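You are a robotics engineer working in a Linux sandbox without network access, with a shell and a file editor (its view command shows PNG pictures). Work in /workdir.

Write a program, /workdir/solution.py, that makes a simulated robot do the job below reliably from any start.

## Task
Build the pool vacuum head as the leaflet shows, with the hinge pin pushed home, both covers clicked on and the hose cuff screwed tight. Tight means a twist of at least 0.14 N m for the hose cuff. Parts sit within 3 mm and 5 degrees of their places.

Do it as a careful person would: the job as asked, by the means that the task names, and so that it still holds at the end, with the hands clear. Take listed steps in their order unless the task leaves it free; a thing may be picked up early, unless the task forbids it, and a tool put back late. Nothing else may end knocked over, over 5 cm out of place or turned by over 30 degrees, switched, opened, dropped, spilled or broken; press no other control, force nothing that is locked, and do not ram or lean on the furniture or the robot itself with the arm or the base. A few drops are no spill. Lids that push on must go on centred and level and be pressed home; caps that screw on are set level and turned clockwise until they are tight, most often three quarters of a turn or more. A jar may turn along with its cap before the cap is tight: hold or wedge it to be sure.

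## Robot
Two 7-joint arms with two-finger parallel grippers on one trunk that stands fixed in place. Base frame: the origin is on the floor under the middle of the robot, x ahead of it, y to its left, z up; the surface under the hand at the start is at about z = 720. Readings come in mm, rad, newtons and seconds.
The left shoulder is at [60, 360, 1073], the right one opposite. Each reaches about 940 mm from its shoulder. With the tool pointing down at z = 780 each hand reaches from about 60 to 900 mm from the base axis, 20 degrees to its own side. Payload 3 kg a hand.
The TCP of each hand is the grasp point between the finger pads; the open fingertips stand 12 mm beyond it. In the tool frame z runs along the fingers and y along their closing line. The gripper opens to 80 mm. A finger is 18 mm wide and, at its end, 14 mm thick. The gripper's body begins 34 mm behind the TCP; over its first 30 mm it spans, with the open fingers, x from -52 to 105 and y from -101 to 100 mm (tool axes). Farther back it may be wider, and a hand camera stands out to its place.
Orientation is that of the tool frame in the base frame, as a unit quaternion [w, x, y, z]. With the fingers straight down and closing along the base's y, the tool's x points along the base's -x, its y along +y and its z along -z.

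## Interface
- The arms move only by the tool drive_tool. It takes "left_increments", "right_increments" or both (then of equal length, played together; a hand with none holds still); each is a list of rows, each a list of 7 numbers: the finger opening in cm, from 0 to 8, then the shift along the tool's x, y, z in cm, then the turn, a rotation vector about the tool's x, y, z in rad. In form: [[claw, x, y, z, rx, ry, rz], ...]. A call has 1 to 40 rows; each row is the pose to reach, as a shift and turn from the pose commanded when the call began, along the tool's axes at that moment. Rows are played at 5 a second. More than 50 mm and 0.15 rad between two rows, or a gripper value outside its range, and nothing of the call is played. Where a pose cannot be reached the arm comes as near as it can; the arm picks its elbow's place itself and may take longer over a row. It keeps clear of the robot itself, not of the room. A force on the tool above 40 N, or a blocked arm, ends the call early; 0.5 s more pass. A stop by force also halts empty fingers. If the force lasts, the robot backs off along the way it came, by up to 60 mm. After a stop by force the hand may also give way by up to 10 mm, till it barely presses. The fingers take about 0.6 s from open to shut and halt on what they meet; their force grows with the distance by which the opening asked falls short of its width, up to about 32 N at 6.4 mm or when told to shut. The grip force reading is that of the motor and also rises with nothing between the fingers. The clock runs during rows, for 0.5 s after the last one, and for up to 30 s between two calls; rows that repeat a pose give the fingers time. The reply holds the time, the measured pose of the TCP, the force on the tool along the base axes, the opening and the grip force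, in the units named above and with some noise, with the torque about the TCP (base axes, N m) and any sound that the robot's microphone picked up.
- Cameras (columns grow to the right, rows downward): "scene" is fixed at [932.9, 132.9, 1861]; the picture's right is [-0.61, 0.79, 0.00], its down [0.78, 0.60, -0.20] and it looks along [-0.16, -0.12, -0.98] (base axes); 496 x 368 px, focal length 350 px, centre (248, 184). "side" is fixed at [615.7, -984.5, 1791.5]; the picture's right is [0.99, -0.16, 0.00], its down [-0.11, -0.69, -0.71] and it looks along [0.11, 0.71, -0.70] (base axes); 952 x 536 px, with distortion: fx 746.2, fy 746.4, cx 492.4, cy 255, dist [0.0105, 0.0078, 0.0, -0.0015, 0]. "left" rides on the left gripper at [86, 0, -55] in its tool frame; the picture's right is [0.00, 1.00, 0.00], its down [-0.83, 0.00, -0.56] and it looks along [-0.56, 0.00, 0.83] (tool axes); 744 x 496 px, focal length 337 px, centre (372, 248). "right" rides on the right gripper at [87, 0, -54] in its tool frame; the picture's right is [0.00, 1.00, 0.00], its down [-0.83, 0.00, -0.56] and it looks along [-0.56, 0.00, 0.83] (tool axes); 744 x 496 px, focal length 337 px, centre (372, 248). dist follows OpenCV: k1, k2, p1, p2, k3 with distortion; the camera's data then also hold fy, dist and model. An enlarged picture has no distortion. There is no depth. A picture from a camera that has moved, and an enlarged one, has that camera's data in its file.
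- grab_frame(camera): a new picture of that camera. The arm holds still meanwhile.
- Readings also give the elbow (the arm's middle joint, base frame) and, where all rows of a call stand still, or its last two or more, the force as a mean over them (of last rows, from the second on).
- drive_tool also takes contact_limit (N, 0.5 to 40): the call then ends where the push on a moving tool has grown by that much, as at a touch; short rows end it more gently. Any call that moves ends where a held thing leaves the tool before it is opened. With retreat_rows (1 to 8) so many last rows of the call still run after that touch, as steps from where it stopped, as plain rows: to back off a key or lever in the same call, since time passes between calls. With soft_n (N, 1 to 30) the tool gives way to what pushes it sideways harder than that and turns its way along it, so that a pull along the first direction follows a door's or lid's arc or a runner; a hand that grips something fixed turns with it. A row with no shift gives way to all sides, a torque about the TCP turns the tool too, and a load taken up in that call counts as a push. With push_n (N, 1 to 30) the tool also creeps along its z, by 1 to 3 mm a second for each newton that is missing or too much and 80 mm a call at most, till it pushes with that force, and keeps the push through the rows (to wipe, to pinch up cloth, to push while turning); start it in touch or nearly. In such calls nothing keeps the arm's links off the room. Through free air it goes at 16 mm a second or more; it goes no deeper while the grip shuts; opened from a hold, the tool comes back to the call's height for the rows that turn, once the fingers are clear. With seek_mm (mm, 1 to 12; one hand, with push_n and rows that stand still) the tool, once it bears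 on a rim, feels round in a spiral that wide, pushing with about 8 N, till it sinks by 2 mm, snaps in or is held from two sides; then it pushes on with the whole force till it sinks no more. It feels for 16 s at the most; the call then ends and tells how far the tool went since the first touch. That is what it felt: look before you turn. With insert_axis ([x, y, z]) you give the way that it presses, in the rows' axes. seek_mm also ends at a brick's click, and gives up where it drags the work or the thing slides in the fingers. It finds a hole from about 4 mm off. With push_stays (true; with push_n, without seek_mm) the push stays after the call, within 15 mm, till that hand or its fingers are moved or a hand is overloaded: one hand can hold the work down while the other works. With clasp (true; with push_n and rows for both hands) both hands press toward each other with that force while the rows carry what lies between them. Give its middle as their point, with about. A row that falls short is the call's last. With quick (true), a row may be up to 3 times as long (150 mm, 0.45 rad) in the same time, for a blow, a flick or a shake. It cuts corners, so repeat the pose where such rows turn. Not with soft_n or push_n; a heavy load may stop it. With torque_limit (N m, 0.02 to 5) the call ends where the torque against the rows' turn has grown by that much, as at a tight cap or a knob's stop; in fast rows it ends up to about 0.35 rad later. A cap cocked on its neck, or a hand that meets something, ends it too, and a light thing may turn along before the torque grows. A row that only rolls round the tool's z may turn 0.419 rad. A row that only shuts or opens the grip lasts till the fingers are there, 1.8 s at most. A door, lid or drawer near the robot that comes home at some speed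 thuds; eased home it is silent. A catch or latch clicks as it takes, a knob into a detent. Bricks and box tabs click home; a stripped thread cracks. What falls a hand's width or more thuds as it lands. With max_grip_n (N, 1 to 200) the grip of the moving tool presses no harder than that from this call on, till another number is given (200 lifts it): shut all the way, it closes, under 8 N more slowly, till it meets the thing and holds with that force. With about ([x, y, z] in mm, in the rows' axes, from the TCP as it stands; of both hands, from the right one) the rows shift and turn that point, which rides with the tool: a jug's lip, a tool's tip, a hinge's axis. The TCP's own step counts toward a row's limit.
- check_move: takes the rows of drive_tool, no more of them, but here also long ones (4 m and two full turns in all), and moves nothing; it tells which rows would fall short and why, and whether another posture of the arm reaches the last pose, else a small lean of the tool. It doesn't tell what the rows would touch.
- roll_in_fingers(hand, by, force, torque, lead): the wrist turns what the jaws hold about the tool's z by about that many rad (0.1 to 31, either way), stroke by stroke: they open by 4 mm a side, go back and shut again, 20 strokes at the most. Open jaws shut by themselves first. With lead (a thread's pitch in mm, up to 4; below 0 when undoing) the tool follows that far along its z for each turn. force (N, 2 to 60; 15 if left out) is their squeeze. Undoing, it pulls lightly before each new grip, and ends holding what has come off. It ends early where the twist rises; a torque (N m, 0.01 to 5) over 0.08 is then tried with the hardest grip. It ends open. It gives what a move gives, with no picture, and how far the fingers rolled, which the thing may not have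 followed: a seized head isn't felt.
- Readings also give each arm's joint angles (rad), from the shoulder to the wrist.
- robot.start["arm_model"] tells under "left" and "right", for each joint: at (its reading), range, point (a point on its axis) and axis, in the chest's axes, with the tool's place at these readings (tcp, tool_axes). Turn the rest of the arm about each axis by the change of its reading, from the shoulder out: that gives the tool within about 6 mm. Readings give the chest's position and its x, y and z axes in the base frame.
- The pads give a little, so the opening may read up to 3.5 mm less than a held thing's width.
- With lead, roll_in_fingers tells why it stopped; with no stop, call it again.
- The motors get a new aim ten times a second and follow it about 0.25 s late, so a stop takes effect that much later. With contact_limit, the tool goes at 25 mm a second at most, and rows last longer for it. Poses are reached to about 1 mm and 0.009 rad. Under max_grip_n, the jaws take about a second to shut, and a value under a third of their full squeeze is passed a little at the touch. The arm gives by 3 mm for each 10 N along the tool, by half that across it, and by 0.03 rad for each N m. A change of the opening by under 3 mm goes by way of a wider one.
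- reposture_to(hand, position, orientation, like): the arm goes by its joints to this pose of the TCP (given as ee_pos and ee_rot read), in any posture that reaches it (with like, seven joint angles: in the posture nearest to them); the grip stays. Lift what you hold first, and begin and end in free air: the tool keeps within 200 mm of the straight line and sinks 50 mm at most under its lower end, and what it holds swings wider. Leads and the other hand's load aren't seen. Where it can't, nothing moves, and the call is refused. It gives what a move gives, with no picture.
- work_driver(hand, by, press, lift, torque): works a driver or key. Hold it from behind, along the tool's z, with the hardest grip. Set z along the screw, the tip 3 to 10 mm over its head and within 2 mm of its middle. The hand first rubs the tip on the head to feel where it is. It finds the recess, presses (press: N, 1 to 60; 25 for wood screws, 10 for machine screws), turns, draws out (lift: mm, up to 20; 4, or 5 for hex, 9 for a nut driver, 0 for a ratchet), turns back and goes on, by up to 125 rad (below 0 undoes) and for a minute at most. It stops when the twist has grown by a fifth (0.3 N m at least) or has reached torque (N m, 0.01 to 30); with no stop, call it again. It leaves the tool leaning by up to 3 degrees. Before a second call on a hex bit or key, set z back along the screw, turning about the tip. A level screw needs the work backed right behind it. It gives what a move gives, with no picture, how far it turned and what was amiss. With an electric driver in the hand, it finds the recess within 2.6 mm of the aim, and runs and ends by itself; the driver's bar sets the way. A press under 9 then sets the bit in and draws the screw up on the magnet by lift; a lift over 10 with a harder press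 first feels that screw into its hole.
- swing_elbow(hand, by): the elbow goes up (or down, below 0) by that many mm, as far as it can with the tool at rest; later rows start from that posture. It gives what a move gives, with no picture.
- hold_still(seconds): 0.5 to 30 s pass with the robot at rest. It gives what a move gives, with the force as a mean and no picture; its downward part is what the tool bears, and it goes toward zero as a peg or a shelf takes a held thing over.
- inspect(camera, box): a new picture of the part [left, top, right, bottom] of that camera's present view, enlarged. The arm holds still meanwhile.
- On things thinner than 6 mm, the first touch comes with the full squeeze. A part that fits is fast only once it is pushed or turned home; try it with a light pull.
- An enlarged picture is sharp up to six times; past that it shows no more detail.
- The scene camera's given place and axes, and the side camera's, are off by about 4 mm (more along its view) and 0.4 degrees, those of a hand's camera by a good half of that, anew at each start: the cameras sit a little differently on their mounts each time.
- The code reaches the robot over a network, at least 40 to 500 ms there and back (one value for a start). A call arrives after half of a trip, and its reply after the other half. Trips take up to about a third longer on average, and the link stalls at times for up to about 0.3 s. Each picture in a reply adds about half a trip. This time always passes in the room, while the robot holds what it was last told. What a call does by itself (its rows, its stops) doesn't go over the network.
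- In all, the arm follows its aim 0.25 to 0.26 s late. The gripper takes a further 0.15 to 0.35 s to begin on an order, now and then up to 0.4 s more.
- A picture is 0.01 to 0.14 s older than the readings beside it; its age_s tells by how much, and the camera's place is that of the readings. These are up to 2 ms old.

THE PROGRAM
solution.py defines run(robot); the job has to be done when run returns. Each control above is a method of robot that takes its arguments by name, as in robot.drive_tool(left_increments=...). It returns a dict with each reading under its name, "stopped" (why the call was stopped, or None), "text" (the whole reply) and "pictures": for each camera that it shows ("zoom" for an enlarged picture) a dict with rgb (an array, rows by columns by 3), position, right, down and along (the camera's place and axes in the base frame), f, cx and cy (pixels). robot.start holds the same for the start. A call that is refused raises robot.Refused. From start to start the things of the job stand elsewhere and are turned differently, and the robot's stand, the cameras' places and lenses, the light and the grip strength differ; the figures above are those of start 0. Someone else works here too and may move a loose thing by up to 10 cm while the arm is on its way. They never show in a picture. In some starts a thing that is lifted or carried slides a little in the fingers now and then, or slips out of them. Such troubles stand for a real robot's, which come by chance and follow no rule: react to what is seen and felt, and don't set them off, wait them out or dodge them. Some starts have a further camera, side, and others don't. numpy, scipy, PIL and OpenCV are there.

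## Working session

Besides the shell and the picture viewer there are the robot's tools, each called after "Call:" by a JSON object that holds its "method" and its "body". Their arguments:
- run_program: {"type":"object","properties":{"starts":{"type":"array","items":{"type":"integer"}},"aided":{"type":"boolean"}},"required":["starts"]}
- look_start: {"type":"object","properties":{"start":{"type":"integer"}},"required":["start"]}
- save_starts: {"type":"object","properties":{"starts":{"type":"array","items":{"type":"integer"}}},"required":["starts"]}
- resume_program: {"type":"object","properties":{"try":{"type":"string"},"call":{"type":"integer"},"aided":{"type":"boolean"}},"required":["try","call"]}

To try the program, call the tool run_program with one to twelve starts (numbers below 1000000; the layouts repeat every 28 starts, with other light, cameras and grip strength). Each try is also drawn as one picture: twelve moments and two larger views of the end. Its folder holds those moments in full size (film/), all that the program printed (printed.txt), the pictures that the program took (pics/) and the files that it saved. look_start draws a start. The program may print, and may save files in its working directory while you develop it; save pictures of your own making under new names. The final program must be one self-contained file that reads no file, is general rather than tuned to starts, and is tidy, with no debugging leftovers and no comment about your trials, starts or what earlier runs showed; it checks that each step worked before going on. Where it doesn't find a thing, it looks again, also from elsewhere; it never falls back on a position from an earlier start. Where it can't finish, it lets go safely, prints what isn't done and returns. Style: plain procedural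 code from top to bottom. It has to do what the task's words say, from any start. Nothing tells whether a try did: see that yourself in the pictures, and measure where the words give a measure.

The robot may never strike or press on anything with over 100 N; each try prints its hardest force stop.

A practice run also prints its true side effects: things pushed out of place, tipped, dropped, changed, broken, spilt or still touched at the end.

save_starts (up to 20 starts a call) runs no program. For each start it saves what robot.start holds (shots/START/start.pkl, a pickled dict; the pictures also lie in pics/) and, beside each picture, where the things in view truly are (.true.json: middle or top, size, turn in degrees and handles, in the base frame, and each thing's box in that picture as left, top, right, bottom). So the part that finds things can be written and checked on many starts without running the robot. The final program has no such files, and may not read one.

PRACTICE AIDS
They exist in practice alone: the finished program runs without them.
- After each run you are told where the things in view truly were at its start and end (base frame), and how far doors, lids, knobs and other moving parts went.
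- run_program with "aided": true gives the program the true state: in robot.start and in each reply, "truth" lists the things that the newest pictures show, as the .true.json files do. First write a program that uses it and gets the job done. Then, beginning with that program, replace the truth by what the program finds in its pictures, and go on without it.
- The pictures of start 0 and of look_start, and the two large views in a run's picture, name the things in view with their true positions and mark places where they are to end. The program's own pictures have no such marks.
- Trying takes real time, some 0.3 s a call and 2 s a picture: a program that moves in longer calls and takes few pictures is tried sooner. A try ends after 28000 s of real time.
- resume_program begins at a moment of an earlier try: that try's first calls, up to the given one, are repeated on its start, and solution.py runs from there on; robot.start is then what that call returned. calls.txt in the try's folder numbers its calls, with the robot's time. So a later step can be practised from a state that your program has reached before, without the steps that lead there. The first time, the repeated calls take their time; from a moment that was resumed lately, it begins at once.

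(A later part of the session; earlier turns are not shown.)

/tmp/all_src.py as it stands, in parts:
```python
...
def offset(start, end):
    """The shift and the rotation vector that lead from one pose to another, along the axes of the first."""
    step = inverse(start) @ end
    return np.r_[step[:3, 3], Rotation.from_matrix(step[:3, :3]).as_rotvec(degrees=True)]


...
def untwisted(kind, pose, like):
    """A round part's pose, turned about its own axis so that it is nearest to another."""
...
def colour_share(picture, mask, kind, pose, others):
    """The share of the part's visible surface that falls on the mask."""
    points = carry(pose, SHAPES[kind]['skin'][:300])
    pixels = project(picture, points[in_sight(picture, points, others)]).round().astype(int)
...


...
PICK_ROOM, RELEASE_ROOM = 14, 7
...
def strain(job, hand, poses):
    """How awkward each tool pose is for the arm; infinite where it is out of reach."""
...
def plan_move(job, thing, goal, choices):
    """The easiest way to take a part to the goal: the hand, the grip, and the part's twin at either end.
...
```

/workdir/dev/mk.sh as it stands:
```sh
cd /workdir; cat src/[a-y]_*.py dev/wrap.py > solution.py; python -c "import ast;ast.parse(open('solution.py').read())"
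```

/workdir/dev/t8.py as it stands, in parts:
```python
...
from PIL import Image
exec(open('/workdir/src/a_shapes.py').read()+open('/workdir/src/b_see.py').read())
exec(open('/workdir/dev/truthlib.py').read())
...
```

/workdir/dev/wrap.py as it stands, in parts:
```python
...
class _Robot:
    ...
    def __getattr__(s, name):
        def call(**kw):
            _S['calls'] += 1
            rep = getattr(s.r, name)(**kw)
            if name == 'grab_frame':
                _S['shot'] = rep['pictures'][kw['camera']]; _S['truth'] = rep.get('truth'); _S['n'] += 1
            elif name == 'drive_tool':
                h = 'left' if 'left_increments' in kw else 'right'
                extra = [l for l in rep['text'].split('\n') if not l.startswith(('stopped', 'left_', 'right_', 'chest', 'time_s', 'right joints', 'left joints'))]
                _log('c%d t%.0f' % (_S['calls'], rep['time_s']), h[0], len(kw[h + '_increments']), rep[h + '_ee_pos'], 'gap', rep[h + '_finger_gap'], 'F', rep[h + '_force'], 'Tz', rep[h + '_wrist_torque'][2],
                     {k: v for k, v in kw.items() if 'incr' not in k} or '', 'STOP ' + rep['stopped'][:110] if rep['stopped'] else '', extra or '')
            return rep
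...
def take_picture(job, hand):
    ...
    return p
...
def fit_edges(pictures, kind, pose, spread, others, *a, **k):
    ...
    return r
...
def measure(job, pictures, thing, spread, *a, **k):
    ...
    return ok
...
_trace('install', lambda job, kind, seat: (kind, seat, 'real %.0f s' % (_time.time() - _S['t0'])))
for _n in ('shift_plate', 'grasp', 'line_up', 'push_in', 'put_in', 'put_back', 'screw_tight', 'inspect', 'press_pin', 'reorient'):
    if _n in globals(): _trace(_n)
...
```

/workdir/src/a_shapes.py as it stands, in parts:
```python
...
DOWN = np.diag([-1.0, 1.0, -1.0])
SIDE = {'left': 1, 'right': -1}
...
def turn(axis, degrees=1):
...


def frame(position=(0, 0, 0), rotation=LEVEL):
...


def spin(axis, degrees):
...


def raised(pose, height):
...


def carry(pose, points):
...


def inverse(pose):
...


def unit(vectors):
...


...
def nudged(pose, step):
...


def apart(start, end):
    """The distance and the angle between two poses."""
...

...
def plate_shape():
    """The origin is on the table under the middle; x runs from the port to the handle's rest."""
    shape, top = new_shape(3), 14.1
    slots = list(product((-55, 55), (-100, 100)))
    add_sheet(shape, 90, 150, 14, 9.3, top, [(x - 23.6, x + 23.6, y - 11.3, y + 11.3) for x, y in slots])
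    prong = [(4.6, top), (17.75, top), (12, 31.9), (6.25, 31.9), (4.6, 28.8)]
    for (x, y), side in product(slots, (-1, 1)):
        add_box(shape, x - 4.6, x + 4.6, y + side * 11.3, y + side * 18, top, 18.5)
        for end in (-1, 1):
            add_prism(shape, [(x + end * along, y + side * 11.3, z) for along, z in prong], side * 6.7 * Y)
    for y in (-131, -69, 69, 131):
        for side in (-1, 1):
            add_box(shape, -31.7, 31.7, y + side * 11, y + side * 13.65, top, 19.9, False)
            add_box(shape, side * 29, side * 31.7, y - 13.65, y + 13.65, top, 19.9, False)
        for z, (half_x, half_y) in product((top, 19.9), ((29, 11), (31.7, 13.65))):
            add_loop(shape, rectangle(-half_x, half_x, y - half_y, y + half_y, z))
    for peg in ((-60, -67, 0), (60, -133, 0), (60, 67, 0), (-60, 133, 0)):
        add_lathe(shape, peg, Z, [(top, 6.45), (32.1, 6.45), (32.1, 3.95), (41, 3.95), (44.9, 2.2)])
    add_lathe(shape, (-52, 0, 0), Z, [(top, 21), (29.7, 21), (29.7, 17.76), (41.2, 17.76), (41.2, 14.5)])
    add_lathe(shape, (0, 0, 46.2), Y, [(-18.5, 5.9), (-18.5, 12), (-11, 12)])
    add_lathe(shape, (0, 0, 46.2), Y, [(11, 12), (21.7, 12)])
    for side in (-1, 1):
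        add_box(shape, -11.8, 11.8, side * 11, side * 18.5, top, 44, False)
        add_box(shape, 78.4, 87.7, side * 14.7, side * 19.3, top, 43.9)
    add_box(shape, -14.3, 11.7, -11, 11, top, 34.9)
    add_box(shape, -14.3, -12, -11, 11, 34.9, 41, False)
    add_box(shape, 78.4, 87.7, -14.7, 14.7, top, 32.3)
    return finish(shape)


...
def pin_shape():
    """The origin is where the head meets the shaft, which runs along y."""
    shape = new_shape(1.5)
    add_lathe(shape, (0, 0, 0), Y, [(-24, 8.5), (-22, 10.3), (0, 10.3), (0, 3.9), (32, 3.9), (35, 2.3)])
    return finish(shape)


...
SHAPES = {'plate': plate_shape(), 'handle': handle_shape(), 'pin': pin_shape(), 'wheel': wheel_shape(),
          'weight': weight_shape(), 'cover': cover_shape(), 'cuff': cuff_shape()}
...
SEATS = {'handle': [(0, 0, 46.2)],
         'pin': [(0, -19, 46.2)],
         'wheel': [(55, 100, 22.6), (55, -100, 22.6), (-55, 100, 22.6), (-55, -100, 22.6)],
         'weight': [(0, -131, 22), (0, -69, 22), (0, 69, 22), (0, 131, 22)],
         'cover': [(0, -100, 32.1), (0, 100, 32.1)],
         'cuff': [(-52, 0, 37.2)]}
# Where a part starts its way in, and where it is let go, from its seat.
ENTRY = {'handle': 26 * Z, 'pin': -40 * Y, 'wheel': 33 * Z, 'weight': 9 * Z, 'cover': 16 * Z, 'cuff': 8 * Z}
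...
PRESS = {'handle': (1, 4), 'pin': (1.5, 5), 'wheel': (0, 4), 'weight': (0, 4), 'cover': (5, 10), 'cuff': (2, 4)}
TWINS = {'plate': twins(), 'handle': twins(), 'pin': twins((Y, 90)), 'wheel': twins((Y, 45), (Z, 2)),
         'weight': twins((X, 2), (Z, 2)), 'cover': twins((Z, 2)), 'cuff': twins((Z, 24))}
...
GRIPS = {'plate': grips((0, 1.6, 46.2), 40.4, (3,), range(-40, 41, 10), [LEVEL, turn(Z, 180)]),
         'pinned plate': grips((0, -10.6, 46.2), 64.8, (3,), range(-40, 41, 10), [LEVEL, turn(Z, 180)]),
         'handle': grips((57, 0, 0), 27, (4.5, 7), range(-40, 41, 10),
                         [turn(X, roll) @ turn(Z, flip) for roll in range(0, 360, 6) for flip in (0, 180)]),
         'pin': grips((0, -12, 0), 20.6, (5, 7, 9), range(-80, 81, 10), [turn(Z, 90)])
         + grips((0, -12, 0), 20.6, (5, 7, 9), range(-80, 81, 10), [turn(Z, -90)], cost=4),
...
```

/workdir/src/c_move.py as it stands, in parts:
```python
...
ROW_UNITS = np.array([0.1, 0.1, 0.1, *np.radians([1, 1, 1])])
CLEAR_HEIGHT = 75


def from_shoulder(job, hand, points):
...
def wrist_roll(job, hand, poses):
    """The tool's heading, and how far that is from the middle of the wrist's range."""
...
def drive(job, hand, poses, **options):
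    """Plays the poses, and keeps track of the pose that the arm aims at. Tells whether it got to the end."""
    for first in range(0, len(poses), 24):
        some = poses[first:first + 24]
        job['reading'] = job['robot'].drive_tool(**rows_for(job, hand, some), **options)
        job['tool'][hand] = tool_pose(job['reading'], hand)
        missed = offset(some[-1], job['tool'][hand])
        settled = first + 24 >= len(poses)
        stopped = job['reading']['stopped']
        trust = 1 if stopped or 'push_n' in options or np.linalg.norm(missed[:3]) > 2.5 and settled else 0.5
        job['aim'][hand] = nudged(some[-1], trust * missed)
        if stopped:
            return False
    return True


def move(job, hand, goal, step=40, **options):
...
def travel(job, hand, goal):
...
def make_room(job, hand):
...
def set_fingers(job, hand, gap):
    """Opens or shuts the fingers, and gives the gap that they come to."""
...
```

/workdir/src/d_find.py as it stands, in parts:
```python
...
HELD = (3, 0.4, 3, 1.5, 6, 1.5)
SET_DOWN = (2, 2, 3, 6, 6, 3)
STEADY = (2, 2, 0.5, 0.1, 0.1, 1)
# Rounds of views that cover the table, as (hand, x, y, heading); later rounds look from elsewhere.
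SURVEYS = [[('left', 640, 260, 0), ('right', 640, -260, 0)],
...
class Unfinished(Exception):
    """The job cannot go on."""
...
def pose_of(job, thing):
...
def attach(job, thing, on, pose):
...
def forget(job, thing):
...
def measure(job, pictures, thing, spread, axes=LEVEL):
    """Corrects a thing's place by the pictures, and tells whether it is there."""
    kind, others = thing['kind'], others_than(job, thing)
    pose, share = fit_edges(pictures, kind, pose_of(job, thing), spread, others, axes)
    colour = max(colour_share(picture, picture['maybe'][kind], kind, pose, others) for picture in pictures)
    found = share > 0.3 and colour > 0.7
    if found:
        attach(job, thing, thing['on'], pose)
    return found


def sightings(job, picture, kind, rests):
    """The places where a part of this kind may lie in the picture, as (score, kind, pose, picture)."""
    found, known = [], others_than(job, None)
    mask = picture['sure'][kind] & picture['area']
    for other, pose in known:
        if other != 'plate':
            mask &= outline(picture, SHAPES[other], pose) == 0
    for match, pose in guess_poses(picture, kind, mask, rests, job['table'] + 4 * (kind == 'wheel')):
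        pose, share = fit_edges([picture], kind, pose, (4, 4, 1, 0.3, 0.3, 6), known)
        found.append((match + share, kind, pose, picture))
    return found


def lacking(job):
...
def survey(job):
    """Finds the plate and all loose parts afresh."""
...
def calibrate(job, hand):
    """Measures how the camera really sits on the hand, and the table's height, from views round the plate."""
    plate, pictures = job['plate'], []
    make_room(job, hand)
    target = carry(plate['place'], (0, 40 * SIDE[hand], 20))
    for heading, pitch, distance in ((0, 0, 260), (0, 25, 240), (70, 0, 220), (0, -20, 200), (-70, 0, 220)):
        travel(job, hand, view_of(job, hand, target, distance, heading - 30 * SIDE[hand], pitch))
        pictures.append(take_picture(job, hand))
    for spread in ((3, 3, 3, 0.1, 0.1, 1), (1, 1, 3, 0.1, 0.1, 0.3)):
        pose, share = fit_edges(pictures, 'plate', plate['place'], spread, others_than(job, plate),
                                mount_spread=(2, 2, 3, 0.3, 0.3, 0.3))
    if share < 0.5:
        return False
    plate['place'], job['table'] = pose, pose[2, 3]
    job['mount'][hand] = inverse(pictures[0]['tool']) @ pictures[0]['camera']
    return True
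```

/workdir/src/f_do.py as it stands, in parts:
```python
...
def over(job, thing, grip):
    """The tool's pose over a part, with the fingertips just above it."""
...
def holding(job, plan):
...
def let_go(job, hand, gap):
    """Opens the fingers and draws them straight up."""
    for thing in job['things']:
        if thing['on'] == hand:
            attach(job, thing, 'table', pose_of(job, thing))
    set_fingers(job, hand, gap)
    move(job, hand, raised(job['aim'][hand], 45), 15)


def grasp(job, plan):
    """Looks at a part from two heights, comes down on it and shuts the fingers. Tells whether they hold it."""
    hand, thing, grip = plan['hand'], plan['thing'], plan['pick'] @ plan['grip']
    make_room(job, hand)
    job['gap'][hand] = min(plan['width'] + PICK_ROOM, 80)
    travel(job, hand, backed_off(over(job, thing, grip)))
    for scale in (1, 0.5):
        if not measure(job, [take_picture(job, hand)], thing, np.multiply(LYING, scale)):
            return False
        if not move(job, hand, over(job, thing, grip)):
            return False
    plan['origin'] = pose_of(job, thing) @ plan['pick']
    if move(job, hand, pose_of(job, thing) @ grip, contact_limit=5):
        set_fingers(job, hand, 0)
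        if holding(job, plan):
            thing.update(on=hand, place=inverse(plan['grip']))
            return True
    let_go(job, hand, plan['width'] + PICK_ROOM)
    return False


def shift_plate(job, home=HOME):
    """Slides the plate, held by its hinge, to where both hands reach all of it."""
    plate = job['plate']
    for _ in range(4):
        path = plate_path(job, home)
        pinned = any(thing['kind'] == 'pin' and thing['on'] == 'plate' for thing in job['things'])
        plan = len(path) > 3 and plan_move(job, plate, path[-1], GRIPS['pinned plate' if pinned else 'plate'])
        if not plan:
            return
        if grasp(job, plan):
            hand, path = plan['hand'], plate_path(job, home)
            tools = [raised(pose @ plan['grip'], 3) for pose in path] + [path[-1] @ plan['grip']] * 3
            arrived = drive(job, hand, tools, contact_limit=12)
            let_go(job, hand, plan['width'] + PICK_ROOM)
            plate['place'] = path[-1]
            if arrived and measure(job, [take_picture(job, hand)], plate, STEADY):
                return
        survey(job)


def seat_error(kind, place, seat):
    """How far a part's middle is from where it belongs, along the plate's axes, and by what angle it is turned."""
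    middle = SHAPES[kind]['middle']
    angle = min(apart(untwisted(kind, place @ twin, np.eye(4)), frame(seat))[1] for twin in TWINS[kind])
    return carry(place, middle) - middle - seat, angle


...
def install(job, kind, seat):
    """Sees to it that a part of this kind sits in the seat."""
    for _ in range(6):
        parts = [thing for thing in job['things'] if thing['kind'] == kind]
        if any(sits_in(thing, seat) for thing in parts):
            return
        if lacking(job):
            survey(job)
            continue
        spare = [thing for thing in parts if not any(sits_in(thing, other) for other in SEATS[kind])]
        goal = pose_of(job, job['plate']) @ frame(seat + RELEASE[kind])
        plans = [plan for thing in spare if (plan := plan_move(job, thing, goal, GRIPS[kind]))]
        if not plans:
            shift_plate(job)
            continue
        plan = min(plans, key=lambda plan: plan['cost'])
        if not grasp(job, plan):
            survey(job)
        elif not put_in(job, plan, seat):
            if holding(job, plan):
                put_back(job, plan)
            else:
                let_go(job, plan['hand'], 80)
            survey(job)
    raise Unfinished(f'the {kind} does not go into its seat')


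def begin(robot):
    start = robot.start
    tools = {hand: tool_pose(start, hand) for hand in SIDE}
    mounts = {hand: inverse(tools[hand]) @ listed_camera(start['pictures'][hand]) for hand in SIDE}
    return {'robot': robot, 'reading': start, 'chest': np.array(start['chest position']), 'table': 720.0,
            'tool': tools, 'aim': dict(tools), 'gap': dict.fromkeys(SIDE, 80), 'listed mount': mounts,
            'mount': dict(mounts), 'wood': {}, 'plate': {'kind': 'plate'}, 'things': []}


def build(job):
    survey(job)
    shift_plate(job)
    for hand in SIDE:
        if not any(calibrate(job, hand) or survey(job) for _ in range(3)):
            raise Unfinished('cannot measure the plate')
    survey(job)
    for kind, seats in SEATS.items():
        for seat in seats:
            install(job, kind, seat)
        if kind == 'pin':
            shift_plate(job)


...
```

```bash
cd /workdir && python - <<'EOF'
p='src/a_shapes.py'; s=open(p).read()
s=s.replace("[(-24, 8.5), (-22, 10.3), (0, 10.3), (0, 3.9)","[(-24, 9.2), (-22.3, 10.4), (0, 10.4), (0, 3.9)")
s=s.replace("[(-18.5, 5.9), (-18.5, 12), (-11, 12)]","[(-18.5, 4.5), (-18.5, 12), (-11, 12)]")
s=s.replace("64.8, (3,), range","64.8, (3, 7), range")
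a=s.index("# Where a part starts its way in"); b=s.index("TWINS = {")
s=s[:a]+'''# From its seat: where a part starts its way in, and where it is let go.
ENTRY = {'handle': 26 * Z, 'pin': -40 * Y, 'wheel': 33 * Z, 'weight': 9 * Z, 'cover': 16 * Z, 'cuff': 8 * Z}
RELEASE = {'handle': 0 * Z, 'pin': 0 * Y, 'wheel': 5.5 * Z, 'weight': 2.5 * Z, 'cover': 0 * Z, 'cuff': 0 * Z}
# Going in: how far past that place the hand aims, the force that stops it, and how far short the seat holds the part.
PRESS = {'handle': (1, 4, 2), 'pin': (1, 5, 22), 'wheel': (0, 4, 3), 'weight': (0, 4, 1.8), 'cover': (5, 10, 7),
         'cuff': (2, 4, 1.8)}
'''+s[b:]
open(p,'w').write(s)

p='src/c_move.py'; s=open(p).read()
s=s.replace('''        job['aim'][hand] = nudged(some[-1], trust * missed)
''','''        job['aim'][hand] = nudged(some[-1], trust * missed)
        if 'push_n' in options:
            job['aim'][hand] = raised(job['aim'][hand], -GIVE * job['reading'][hand + '_force'][2])
''').replace("CLEAR_HEIGHT = 75\n","CLEAR_HEIGHT = 75\nGIVE = 0.3   # mm by which the arm yields to a newton along the tool\n")
open(p,'w').write(s)

p='src/d_find.py'; s=open(p).read()
s=s.replace('''    pose, share = fit_edges(pictures, kind, pose_of(job, thing), spread, others, axes)
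    colour = max(colour_share(picture, picture['maybe'][kind], kind, pose, others) for picture in pictures)
    found = share > 0.3 and colour > 0.7
    if found:
        attach(job, thing, thing['on'], pose)
    return found
''','''    for scale in (1, 3):
        pose, share = fit_edges(pictures, kind, pose_of(job, thing), np.multiply(spread, scale), others, axes)
        colour = max(colour_share(picture, picture['maybe'][kind], kind, pose, others) for picture in pictures)
        if share > 0.45 and colour > 0.7:
            attach(job, thing, thing['on'], pose)
            return True
    return False


def measure_held(job, picture, thing, gripped):
    """Measures a part in the fingers. One picture tells little of its distance, so that counts only after a slip."""
    if not measure(job, [picture], thing, HELD, picture['tool'][:3, :3]):
        return False
    middle, was = (carry(place, SHAPES[thing['kind']]['middle']) for place in (thing['place'], gripped))
    ray = unit(middle - job['mount'][picture['hand']][:3, 3])
    along = (middle - was) @ ray
    if abs(along) < 3 and np.linalg.norm(middle - was - along * ray) < 1.2:
        thing['place'] = frame(-0.85 * along * ray) @ thing['place']
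    return True
''')
open(p,'w').write(s)

p='src/f_do.py'; s=open(p).read()
a=s.index("def seat_error("); b=s.index("def begin(")
s=s[:a]+'''def seat_error(job, thing, seat):
    """How far a part is short of its seat along its way in, how far it is beside that way, and at what angle."""
    kind, place = thing['kind'], inverse(pose_of(job, job['plate'])) @ pose_of(job, thing)
    middle, way = SHAPES[kind]['middle'], unit(ENTRY[kind])
    shift = carry(place, middle) - middle - seat
    angle = min(apart(untwisted(kind, place @ twin, np.eye(4)), frame(seat))[1] for twin in TWINS[kind])
    return shift @ way, np.linalg.norm(np.cross(shift, way)), angle


def sits_in(job, thing, seat):
    short, beside, angle = seat_error(job, thing, seat)
    return -9 < short < 2.2 and beside < 2.5 and angle < 4


def started_in(job, thing, seat):
    short, beside, angle = seat_error(job, thing, seat)
    return thing['kind'] in ('pin', 'cover') and -3 < short < np.linalg.norm(ENTRY[thing['kind']]) - 6 \\
        and beside < 3.5 and angle < 12


def tool_for(job, plan, seat, shift):
    return pose_of(job, job['plate']) @ frame(seat + shift) @ plan['put'] @ inverse(plan['thing']['place'])


def measure_both(job, plan):
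    """Measures the plate and the held part in one picture, and tells whether both are there."""
    picture = take_picture(job, plan['hand'])
    return (holding(job, plan) and measure(job, [picture], job['plate'], STEADY)
            and measure_held(job, picture, plan['thing'], inverse(plan['grip'])))


def line_up(job, plan, seat):
    """Brings the held part to where its way into the seat begins. Tells whether it got there."""
    hand, entry = plan['hand'], ENTRY[plan['thing']['kind']]
    for _ in range(5):
        if not measure_both(job, plan):
            return False
        goal = tool_for(job, plan, seat, entry)
        distance, angle = apart(job['tool'][hand], goal)
        if not move(job, hand, goal, contact_limit=4):
            return False
        if distance < 1.5 and angle < 1.2:
            return True
    return False


def push_in(job, plan, seat):
    """Moves the held part along its way into the seat. Tells whether it went far enough to be let go."""
    hand, thing = plan['hand'], plan['thing']
    kind = thing['kind']
    extra, force, slack = PRESS[kind]
    way, release = pose_of(job, job['plate'])[:3, :3] @ unit(ENTRY[kind]), np.linalg.norm(RELEASE[kind])
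    for stage in (20, release - extra) if kind == 'pin' else (release - extra,):
        goal = frame(min(0, stage - seat_error(job, thing, seat)[0]) * way) @ job['aim'][hand]
        move(job, hand, goal, 2.5, contact_limit=force)
        if not measure_both(job, plan) or seat_error(job, thing, seat)[0] > release + slack + 1:
            return False
    return True


def leave(job, plan, seat):
    """Lets go of the part in its seat, and looks at how it lies."""
    hand, thing = plan['hand'], plan['thing']
    let_go(job, hand, plan['width'] + RELEASE_ROOM)
    attach(job, thing, 'plate', raised(pose_of(job, thing), -np.linalg.norm(RELEASE[thing['kind']])))
    job['gap'][hand] = 70
    move(job, hand, raised(job['aim'][hand], 5))
    picture = take_picture(job, hand)
    if not (measure(job, [picture], job['plate'], STEADY)
            and measure(job, [picture], thing, SET_DOWN, pose_of(job, job['plate'])[:3, :3])):
        forget(job, thing)


def lift(job, plan):
    """Lifts the held part a little, and tells whether it comes free."""
    hand, start = plan['hand'], job['aim'][plan['hand']]
    if move(job, hand, raised(start, 16), 8) and job['reading'][hand + '_mean force'][2] > -2.6:
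        return True
    move(job, hand, start, contact_limit=8)
    return False


def put_in(job, plan, seat):
    """Takes the held part to its seat and pushes it in. Tells whether it may be let go there."""
    hand, kind = plan['hand'], plan['thing']['kind']
    if started_in(job, plan['thing'], seat):
        return push_in(job, plan, seat)
    if not (lift(job, plan) and travel(job, hand, tool_for(job, plan, seat, ENTRY[kind] + 20 * Z))):
        return False
    for _ in range(3):
        if not line_up(job, plan, seat):
            return False
        start = job['aim'][hand]
        if push_in(job, plan, seat):
            return True
        move(job, hand, start, 10)
    return False


def put_back(job, plan):
    """Returns the held part to where it was picked up; one that is stuck or lost is just let go."""
    hand, tool = plan['hand'], plan['origin'] @ inverse(plan['thing']['place'])
    if holding(job, plan) and lift(job, plan) and travel(job, hand, raised(tool, 30)):
        move(job, hand, tool, contact_limit=4)
    let_go(job, hand, plan['width'] + PICK_ROOM)


def install(job, kind, seat):
    """Sees to it that a part of this kind sits in the seat."""
    for _ in range(7):
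        parts = [thing for thing in job['things'] if thing['kind'] == kind]
        if any(sits_in(job, thing, seat) for thing in parts):
            return
        if lacking(job):
            survey(job)
            continue
        spare = ([thing for thing in parts if started_in(job, thing, seat)]
                 or [thing for thing in parts if not any(sits_in(job, thing, other) for other in SEATS[kind])])
        goal = pose_of(job, job['plate']) @ frame(seat + RELEASE[kind])
        plans = [plan for thing in spare if (plan := plan_move(job, thing, goal, GRIPS[kind]))]
        if not plans:
            shift_plate(job)
            continue
        plan = min(plans, key=lambda plan: plan['cost'])
        if not grasp(job, plan):
            survey(job)
        elif put_in(job, plan, seat):
            leave(job, plan, seat)
        else:
            put_back(job, plan)
            survey(job)
    raise Unfinished(f'the {kind} does not go into its seat')


def cuff_grip(job, hand, cuff, roll):
    """The tool upright on the cuff, at this roll from the middle of the wrist's range."""
    spot = carry(pose_of(job, job['plate']), [*SEATS['cuff'][0][:2], cuff['place'][2, 3] + 45])
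    heading, present = wrist_roll(job, hand, frame(spot, DOWN))
    return frame(spot, turn(Z, heading - present + roll) @ DOWN)


def twist(job, hand):
    return job['reading'][hand + '_wrist_torque'][2]


def screw_tight(job):
    """Turns the cuff clockwise, stroke by stroke, pressing the plate to the table, until the twist shows it tight."""
    cuff = next(thing for thing in job['things'] if thing['kind'] == 'cuff')
    hand = min(SIDE, key=lambda hand: strain(job, hand, cuff_grip(job, hand, cuff, 0)))
    make_room(job, hand)
    job['gap'][hand] = 50
    travel(job, hand, raised(cuff_grip(job, hand, cuff, 115), 35))
    for stroke in range(9):
        if not measure(job, [take_picture(job, hand)], job['plate'], STEADY):
            break
        move(job, hand, cuff_grip(job, hand, cuff, 115), contact_limit=5)
        if not 33 < set_fingers(job, hand, 0) < 42:
            break
        push, start = 18 if stroke else 4, job['aim'][hand]
        drive(job, hand, [start] * 5, push_n=push)
        start = job['aim'][hand]
        free = drive(job, hand, [start @ spin(Z, 10 * k) for k in range(1, 24)], push_n=push, torque_limit=0.25)
        if not free:
            start = job['aim'][hand]
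            drive(job, hand, [start] * 4 + [start @ spin(Z, 2 * k) for k in range(1, 6)] + [start @ spin(Z, 10)] * 3,
                  push_n=18)
        tight = twist(job, hand) > 0.22
        move(job, hand, job['tool'][hand])
        cuff['place'] = frame([*SEATS['cuff'][0][:2], job['tool'][hand][2, 3] - job['table'] - 45])
        set_fingers(job, hand, 50)
        if tight:
            let_go(job, hand, 50)
            return
        move(job, hand, cuff_grip(job, hand, cuff, 115))
    let_go(job, hand, 50)
    raise Unfinished('the cuff is not tight')


'''+s[b:]
s=s.replace('''            raise Unfinished('cannot measure the plate')
    survey(job)
''','''            raise Unfinished('cannot measure the plate')
''').replace('''            shift_plate(job)


def run''','''            shift_plate(job)
    screw_tight(job)


def run''')
s=s.replace("plan = len(path) > 3 and plan_move","plan = (len(path) > 3 or pinned) and plan_move")
open(p,'w').write(s)
p='dev/wrap.py'; s=open(p).read()
s=s.replace("'put_back', 'screw_tight'","'put_back', 'leave', 'screw_tight'").replace("('stopped', 'left_', 'right_',","('stopped', 'stops so', 'left_', 'right_',").replace("rep['stopped'][:110]","rep['stopped'][:90]")
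open(p,'w').write(s)
EOF
sh dev/mk.sh
```

```text
(no output)
```

Call:
{"method": "run_program", "body": {"starts": [3], "aided": true}}

```text
start 3: the program ran to its end; ended at 352 s after 168 calls; force stops 0; side effects: none; picture: runs/017_start3/film.png
truly, at the start (base frame, mm): vacuum head plate middle [741.0, 26.0, 749.0], turned -89.0 degrees; pole handle middle [648.0, -188.0, 733.0], turned -66.0 degrees; hinge pin middle [604.0, -304.0, 730.0], turned -64.0 degrees; vacuum head wheel middle [847.0, -189.0, 748.0], turned -96.0 degrees; ballast weight middle [619.0, 473.0, 728.0], turned -109.0 degrees; vacuum head wheel middle [841.0, -248.0, 748.0], turned -96.0 degrees; ballast weight middle [646.0, 359.0, 728.0], turned -96.0 degrees; vacuum head wheel middle [833.0, -308.0, 748.0], turned -96.0 degrees; ballast weight middle [670.0, 306.0, 728.0], turned -82.0 degrees; vacuum head wheel middle [830.0, -368.0, 748.0], turned -96.0 degrees; ballast weight middle [682.0, 238.0, 728.0], turned -66.0 degrees; wheel cover middle [892.0, 448.0, 730.0], turned -72.0 degrees; wheel cover middle [823.0, 292.0, 730.0], turned -85.0 degrees; hose cuff middle [719.0, -334.0, 748.0], turned -66.0 degrees
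truly, at the end (base frame, mm): vacuum head plate middle [650.0, 39.0, 749.0], turned -83.0 degrees; pole handle middle [708.0, 46.0, 766.0], turned -83.0 degrees; hinge pin middle [652.0, 25.0, 766.0], turned -84.0 degrees; vacuum head wheel middle [847.0, -189.0, 748.0], turned -96.0 degrees; ballast weight middle [619.0, 473.0, 728.0], turned -109.0 degrees; vacuum head wheel middle [841.0, -248.0, 748.0], turned -96.0 degrees; ballast weight middle [646.0, 359.0, 728.0], turned -96.0 degrees; vacuum head wheel middle [833.0, -308.0, 748.0], turned -96.0 degrees; ballast weight middle [670.0, 306.0, 728.0], turned -82.0 degrees; vacuum head wheel middle [830.0, -368.0, 748.0], turned -96.0 degrees; ballast weight middle [682.0, 238.0, 728.0], turned -66.0 degrees; wheel cover middle [892.0, 448.0, 730.0], turned -72.0 degrees; wheel cover middle [823.0, 292.0, 730.0], turned -85.0 degrees; hose cuff middle [719.0, -334.0, 748.0], turned -66.0 degrees; slotted lateral middle [761.0, -552.0, 734.0], turned -87.0 degrees; slotted lateral middle [751.0, -618.0, 734.0], turned -92.0 degrees
Not done: the pin does not go into its seat
pictures 58 calls 168 real 286 failed fits 0
```

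```bash
cd /workdir && grep -n "install ('pin'" runs/017_start3/log.txt; awk '/install \(.pin/{f=1} f' runs/017_start3/log.txt | cut -c1-200 | head -75
```

```text
89:> install ('pin', (0, -19, 46.2), 'real 109 s')
> install ('pin', (0, -19, 46.2), 'real 109 s')
  > plan_move pin
  < plan_move right cost 4.3 grip [  0. -12.  -9.   0.   0. -90.]
  > grasp 
    c57 t156 r 18 [609.4, -320.5, 837.2] gap 34.8 F [-0.9, -0.6, 0.1] Tz 0.01   
    p[22] pin table OK share 0.92 col 0.97 moved [ 2.5  1.9 -1.1  0.   0.  -0.1]  true_err [-0.5  1.1 -0.9]
    c59 t159 r 4 [610.9, -319.2, 762.4] gap 34.8 F [0.4, 0.2, 0.4] Tz -0.01   
    p[23] pin table OK share 0.80 col 0.96 moved [ 0.4  0.7  0.3  0.   0.  -0.3]  true_err [-0.4  1.9 -0.6]
    c61 t161 r 3 [611.5, -317.9, 762.5] gap 34.8 F [-0.3, 0.6, 0.4] Tz -0.02   
    c62 t163 r 3 [611.5, -318.5, 738.0] gap 34.8 F [0.1, -0.9, -0.2] Tz -0.04 {'contact_limit': 5}  
    c63 t165 r 4 [611.5, -318.5, 738.0] gap 19.7 F [-0.2, -0.3, -1.3] Tz 0.03   
  < grasp True
  > put_in 
    c64 t166 r 5 [611.9, -317.9, 753.4] gap 19.7 F [-0.5, 1.2, -0.2] Tz 0.0   
    c65 t170 r 14 [659.9, -40.8, 794.9] gap 19.7 F [0.0, 0.3, -0.5] Tz 0.01   
    > line_up 
      p[24] plate table OK share 0.76 col 0.96 moved [ 0.4 -0.3 -0.4  0.  -0.1  0. ]  true_err [-0.1  0.7  0.2]
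      p[24] pin right OK share 0.67 col 0.88 moved [-0.4  0.3  2.  -0.5 -0.   0. ]  true_err [-0.2  2.1 -0. ]
      c67 t174 r 3 [660.7, -41.8, 773.8] gap 19.7 F [0.2, -0.4, -0.7] Tz 0.0 {'contact_limit': 4}  
      p[25] plate table OK share 0.75 col 0.96 moved [-0.1  0.2 -0.1  0.  -0.  -0. ]  true_err [-0.3  0.9  0.1]
      p[25] pin right OK share 0.67 col 0.87 moved [-0.2 -1.5  1.1  0.1  0.   0.3]  true_err [-0.4 -0.   1.2]
      c69 t177 r 3 [660.2, -40.5, 771.8] gap 19.6 F [0.7, 0.1, -0.7] Tz 0.05 {'contact_limit': 4}  
    < line_up True
    > push_in 
      c70 t180 r 11 [658.3, -20.7, 772.7] gap 19.6 F [-0.6, 0.3, 2.7] Tz 0.02 {'contact_limit': 5}  
      p[26] plate table OK share 0.72 col 0.96 moved [ 1.   2.1  0.3 -0.  -0.   0.1]  true_err [0.5 0.  0.3]
      p[26] pin right OK share 0.68 col 0.91 moved [-0.   0.6 -0.2  0.2  0.   0.3]  true_err [0.3 0.7 1.1]
      c72 t184 r 11 [655.5, 0.6, 772.7] gap 19.6 F [1.9, 0.4, 2.8] Tz 0.0 {'contact_limit': 5}  
      p[27] plate table OK share 0.68 col 0.92 moved [-0.3  0.3 -0.1  0.  -0.  -0. ]  true_err [0.1 0.3 0.2]
      p[27] pin right OK share 0.71 col 0.90 moved [-0.  -0.9  0.4 -0.3 -0.  -0.1]  true_err [-0.6 -0.1  1.5]
    < push_in True
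  < put_in True
  > leave 
    c74 t187 r 4 [655.4, 0.9, 771.7] gap 27.5 F [-0.6, -0.7, 0.0] Tz 0.01   
    c75 t189 r 6 [655.5, 1.3, 816.9] gap 27.5 F [-0.8, 0.2, 0.5] Tz -0.01   
    c76 t191 r 3 [655.5, 1.6, 822.0] gap 69.6 F [0.3, -0.5, -0.1] Tz 0.03   
    p[28] plate table OK share 0.75 col 0.95 moved [ 0.1  0.1 -0.   0.1 -0.   0. ]  true_err [0.2 0.4 0.2]
    p[28] pin plate OK share 0.89 col 0.88 moved [ 0.5  0.6  0.5  5.  -0.   0.9] place [  0.1 -19.3  46.8] true_err [-0.2  0.6  1.5]
  < leave None
  > plan_move pin
  < plan_move right cost 3.5 grip [  0. -12.  -5.   0.   0. -90.]
  > grasp 
    c78 t198 r 4 [656.3, -3.4, 874.2] gap 34.3 F [-0.5, 0.2, 0.3] Tz 0.02   
    p[29] pin plate OK share 0.84 col 0.84 moved [-0.4  0.2  0.   0.1  0.   0.3] place [ -0.3 -19.1  46.8] true_err [-0.7  0.7  1.5]
    c80 t200 r 4 [656.6, -1.1, 798.1] gap 34.3 F [-0.2, -0.5, 0.8] Tz 0.0   
    p[30] pin plate OK share 0.77 col 0.85 moved [ 0.2 -0.3 -0.3 -0.   0.   0.1] place [ -0.1 -19.4  46.5] true_err [-0.5  0.5  1.2]
    c82 t202 r 3 [656.9, 0.1, 799.1] gap 34.3 F [-0.6, 0.2, -0.4] Tz 0.0   
    c83 t205 r 3 [655.3, -0.7, 770.4] gap 34.3 F [0.2, -0.3, -0.9] Tz 0.0 {'contact_limit': 5}  
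    c84 t207 r 4 [655.5, -0.7, 770.3] gap 19.8 F [1.5, 0.4, -0.5] Tz -0.03   
  < grasp True
  > put_in 
    > push_in 
      c85 t208 r 3 [655.5, -0.7, 770.3] gap 19.8 F [1.2, 0.5, -0.9] Tz -0.07 {'contact_limit': 5}  
      p[31] plate table OK share 0.69 col 0.93 moved [-0.9 -0.1  0.1 -0.  -0.   0. ]  true_err [0.4 0.2 0.3]
      p[31] pin right OK share 0.67 col 0.90 moved [-0.3 -0.4  1.1 -4.6 -0.  -0.9]  true_err [ 0.  -0.   0.8]
      c87 t211 r 3 [655.1, 0.8, 770.1] gap 19.7 F [-1.2, -1.6, 0.2] Tz 0.01 {'contact_limit': 5}  
      p[32] plate table OK share 0.68 col 0.94 moved [-0.1  1.3 -0.1 -0.   0.   0. ]  true_err [0.1 0.5 0.2]
      p[32] pin right OK share 0.66 col 0.90 moved [-0.  -0.5  0.1 -0.2  0.   0.1]  true_err [-0.2 -0.4  0.6]
    < push_in True
  < put_in True
  > leave 
    c89 t214 r 4 [655.2, 0.7, 770.6] gap 27.3 F [-0.1, -0.2, 0.4] Tz 0.0   
    c90 t216 r 6 [654.9, 0.8, 816.3] gap 27.3 F [0.3, -0.1, 0.3] Tz -0.04   
    c91 t218 r 3 [655.0, 1.1, 820.6] gap 70.2 F [-0.2, 0.1, -1.2] Tz 0.03   
    p[33] plate table OK share 0.69 col 0.96 moved [ 0.  -0.1 -0.1  0.  -0.   0. ]  true_err [0.1 0.4 0.1]
    p[33] pin plate OK share 0.85 col 0.87 moved [ 0.   0.   0.4  4.1 -0.   0.8] place [  0.2 -19.1  46.6] true_err [-0.3 -0.1  1.1]
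  < leave None
  > plan_move pin
  < plan_move right cost 3.5 grip [  0. -12.  -5.   0.   0. -90.]
  > grasp 
    c93 t225 r 4 [655.8, -1.8, 874.3] gap 34.2 F [0.2, 0.2, 0.3] Tz -0.01   
    p[34] pin plate OK share 0.86 col 0.84 moved [-0.2  0.3  0.3  0.1  0.   0.6] place [ -0.1 -18.8  46.9] true_err [-0.7  0.2  1.4]
    c95 t227 r 4 [655.2, 2.1, 798.8] gap 34.2 F [0.5, 0.7, -0.3] Tz 0.02   
    p[35] pin plate OK share 0.79 col 0.83 moved [-0.1 -0.1 -0.2 -0.  -0.  -0.4] place [ -0.2 -18.8  46.7] true_err [-0.7  0.1  1.2]
    c97 t229 r 3 [655.1, 2.1, 798.8] gap 34.2 F [0.2, -0.7, -1.0] Tz 0.02   
```

```bash
cd /workdir && python - <<'EOF'
p='src/d_find.py'; s=open(p).read()
a=s.index("LYING = "); b=s.index("# Rounds of views")
s=s[:a]+'''# How far off a part may be from where it is thought to be: shifts along, and turns about, three axes.
STEADY = (2, 2, 0.3, 0.1, 0.1, 1)
HELD = (3, 0.4, 3, 1.5, 6, 1.5)
LYING = {**dict.fromkeys(SHAPES, (4, 4, 0.15, 0.2, 0.2, 5)), 'wheel': (4, 4, 2, 2, 2, 5)}
SET_DOWN = {'handle': (2, 1, 1, 3, 2, 2), 'pin': (0.5, 3, 0.5, 0.5, 0.5, 0.5), 'wheel': (2, 1, 3, 3, 3, 3),
            'weight': (1.5, 1.5, 3, 6, 6, 3), 'cover': (1, 1, 3, 2, 2, 1), 'cuff': (1, 1, 2, 3, 3, 3)}
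'''+s[b:]
s=s.replace("fit_edges([picture], kind, pose, (4, 4, 1, 0.3, 0.3, 6), known)","fit_edges([picture], kind, pose, LYING[kind], known)")
s=s.replace("job['table'] + 4 * (kind == 'wheel')","job['table'] + 5 * (kind == 'wheel')")
s=s.replace("along * ray) < 1.2:","along * ray) < 1.5:")
s=s.replace('''    plate['place'], job['table'] = pose, pose[2, 3]
''','''    for thing in job['things']:
        thing['place'] = raised(thing['place'], pose[2, 3] - job['table'])
    plate['place'], job['table'] = pose, pose[2, 3]
''')
s=s.replace('''def measure_held(''','''def measure_resting(job, pictures, thing):
    if thing['on'] == 'table':
        return measure(job, pictures, thing, LYING[thing['kind']])
    return (measure(job, pictures, job['plate'], STEADY)
            and measure(job, pictures, thing, SET_DOWN[thing['kind']], pose_of(job, job['plate'])[:3, :3]))


def measure_held(''')
open(p,'w').write(s)
p='src/f_do.py'; s=open(p).read()
s=s.replace('''    for scale in (1, 0.5):
        if not measure(job, [take_picture(job, hand)], thing, np.multiply(LYING, scale)):
            return False
        if not move(job, hand, over(job, thing, grip)):
            return False
''','''    for _ in range(2):
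        if not (measure_resting(job, [take_picture(job, hand)], thing) and move(job, hand, over(job, thing, grip))):
            return False
''')
s=s.replace('''            thing.update(on=hand, place=inverse(plan['grip']))
''','''            slack = offset(job['tool'][hand], plan['origin'] @ plan['grip']) * (1, 0, 1, 0, 1, 0)
            plan['gripped'] = nudged(np.eye(4), slack) @ inverse(plan['grip'])
            thing.update(on=hand, place=plan['gripped'])
''')
s=s.replace("plan['thing'], inverse(plan['grip'])))","plan['thing'], plan['gripped']))")
s=s.replace('''    picture = take_picture(job, hand)
    if not (measure(job, [picture], job['plate'], STEADY)
            and measure(job, [picture], thing, SET_DOWN, pose_of(job, job['plate'])[:3, :3])):
''','''    if not measure_resting(job, [take_picture(job, hand)], thing):
''')
open(p,'w').write(s)
EOF
sh dev/mk.sh
```

```text
(no output)
```

Call:
{"method": "run_program", "body": {"starts": [3], "aided": true}}

```text
start 3: the program ran to its end; ended at 844 s after 432 calls; force stops 0; side effects: none; picture: runs/018_start3/film.png
truly, at the start (base frame, mm): vacuum head plate middle [741.0, 26.0, 749.0], turned -89.0 degrees; pole handle middle [648.0, -188.0, 733.0], turned -66.0 degrees; hinge pin middle [604.0, -304.0, 730.0], turned -64.0 degrees; vacuum head wheel middle [847.0, -189.0, 748.0], turned -96.0 degrees; ballast weight middle [619.0, 473.0, 728.0], turned -109.0 degrees; vacuum head wheel middle [841.0, -248.0, 748.0], turned -96.0 degrees; ballast weight middle [646.0, 359.0, 728.0], turned -96.0 degrees; vacuum head wheel middle [833.0, -308.0, 748.0], turned -96.0 degrees; ballast weight middle [670.0, 306.0, 728.0], turned -82.0 degrees; vacuum head wheel middle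 [830.0, -368.0, 748.0], turned -96.0 degrees; ballast weight middle [682.0, 238.0, 728.0], turned -66.0 degrees; wheel cover middle [892.0, 448.0, 730.0], turned -72.0 degrees; wheel cover middle [823.0, 292.0, 730.0], turned -85.0 degrees; hose cuff middle [719.0, -334.0, 748.0], turned -66.0 degrees
truly, at the end (base frame, mm): vacuum head plate middle [664.0, -10.0, 749.0], turned -91.0 degrees; pole handle middle [722.0, -11.0, 766.0], turned -91.0 degrees; hinge pin middle [664.0, -24.0, 766.0], turned -91.0 degrees; vacuum head wheel middle [606.0, -109.0, 743.0], turned -91.0 degrees; ballast weight middle [661.0, -142.0, 742.0], turned -92.0 degrees; vacuum head wheel middle [611.0, 90.0, 743.0], turned -91.0 degrees; ballast weight middle [646.0, 359.0, 728.0], turned -96.0 degrees; vacuum head wheel middle [717.0, -111.0, 743.0], turned -91.0 degrees; ballast weight middle [674.0, 307.0, 728.0], turned -83.0 degrees; vacuum head wheel middle [721.0, 89.0, 743.0], turned -91.0 degrees; ballast weight middle [684.0, 241.0, 728.0], turned -65.0 degrees; wheel cover middle [892.0, 448.0, 730.0], turned -72.0 degrees; wheel cover middle [823.0, 292.0, 730.0], turned -85.0 degrees; hose cuff middle [719.0, -334.0, 748.0], turned -66.0 degrees; slotted lateral middle [761.0, -552.0, 734.0], turned -87.0 degrees; slotted lateral middle [751.0, -618.0, 734.0], turned -92.0 degrees
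Not done: the weight does not go into its seat
pictures 144 calls 432 real 645 failed fits 0
```

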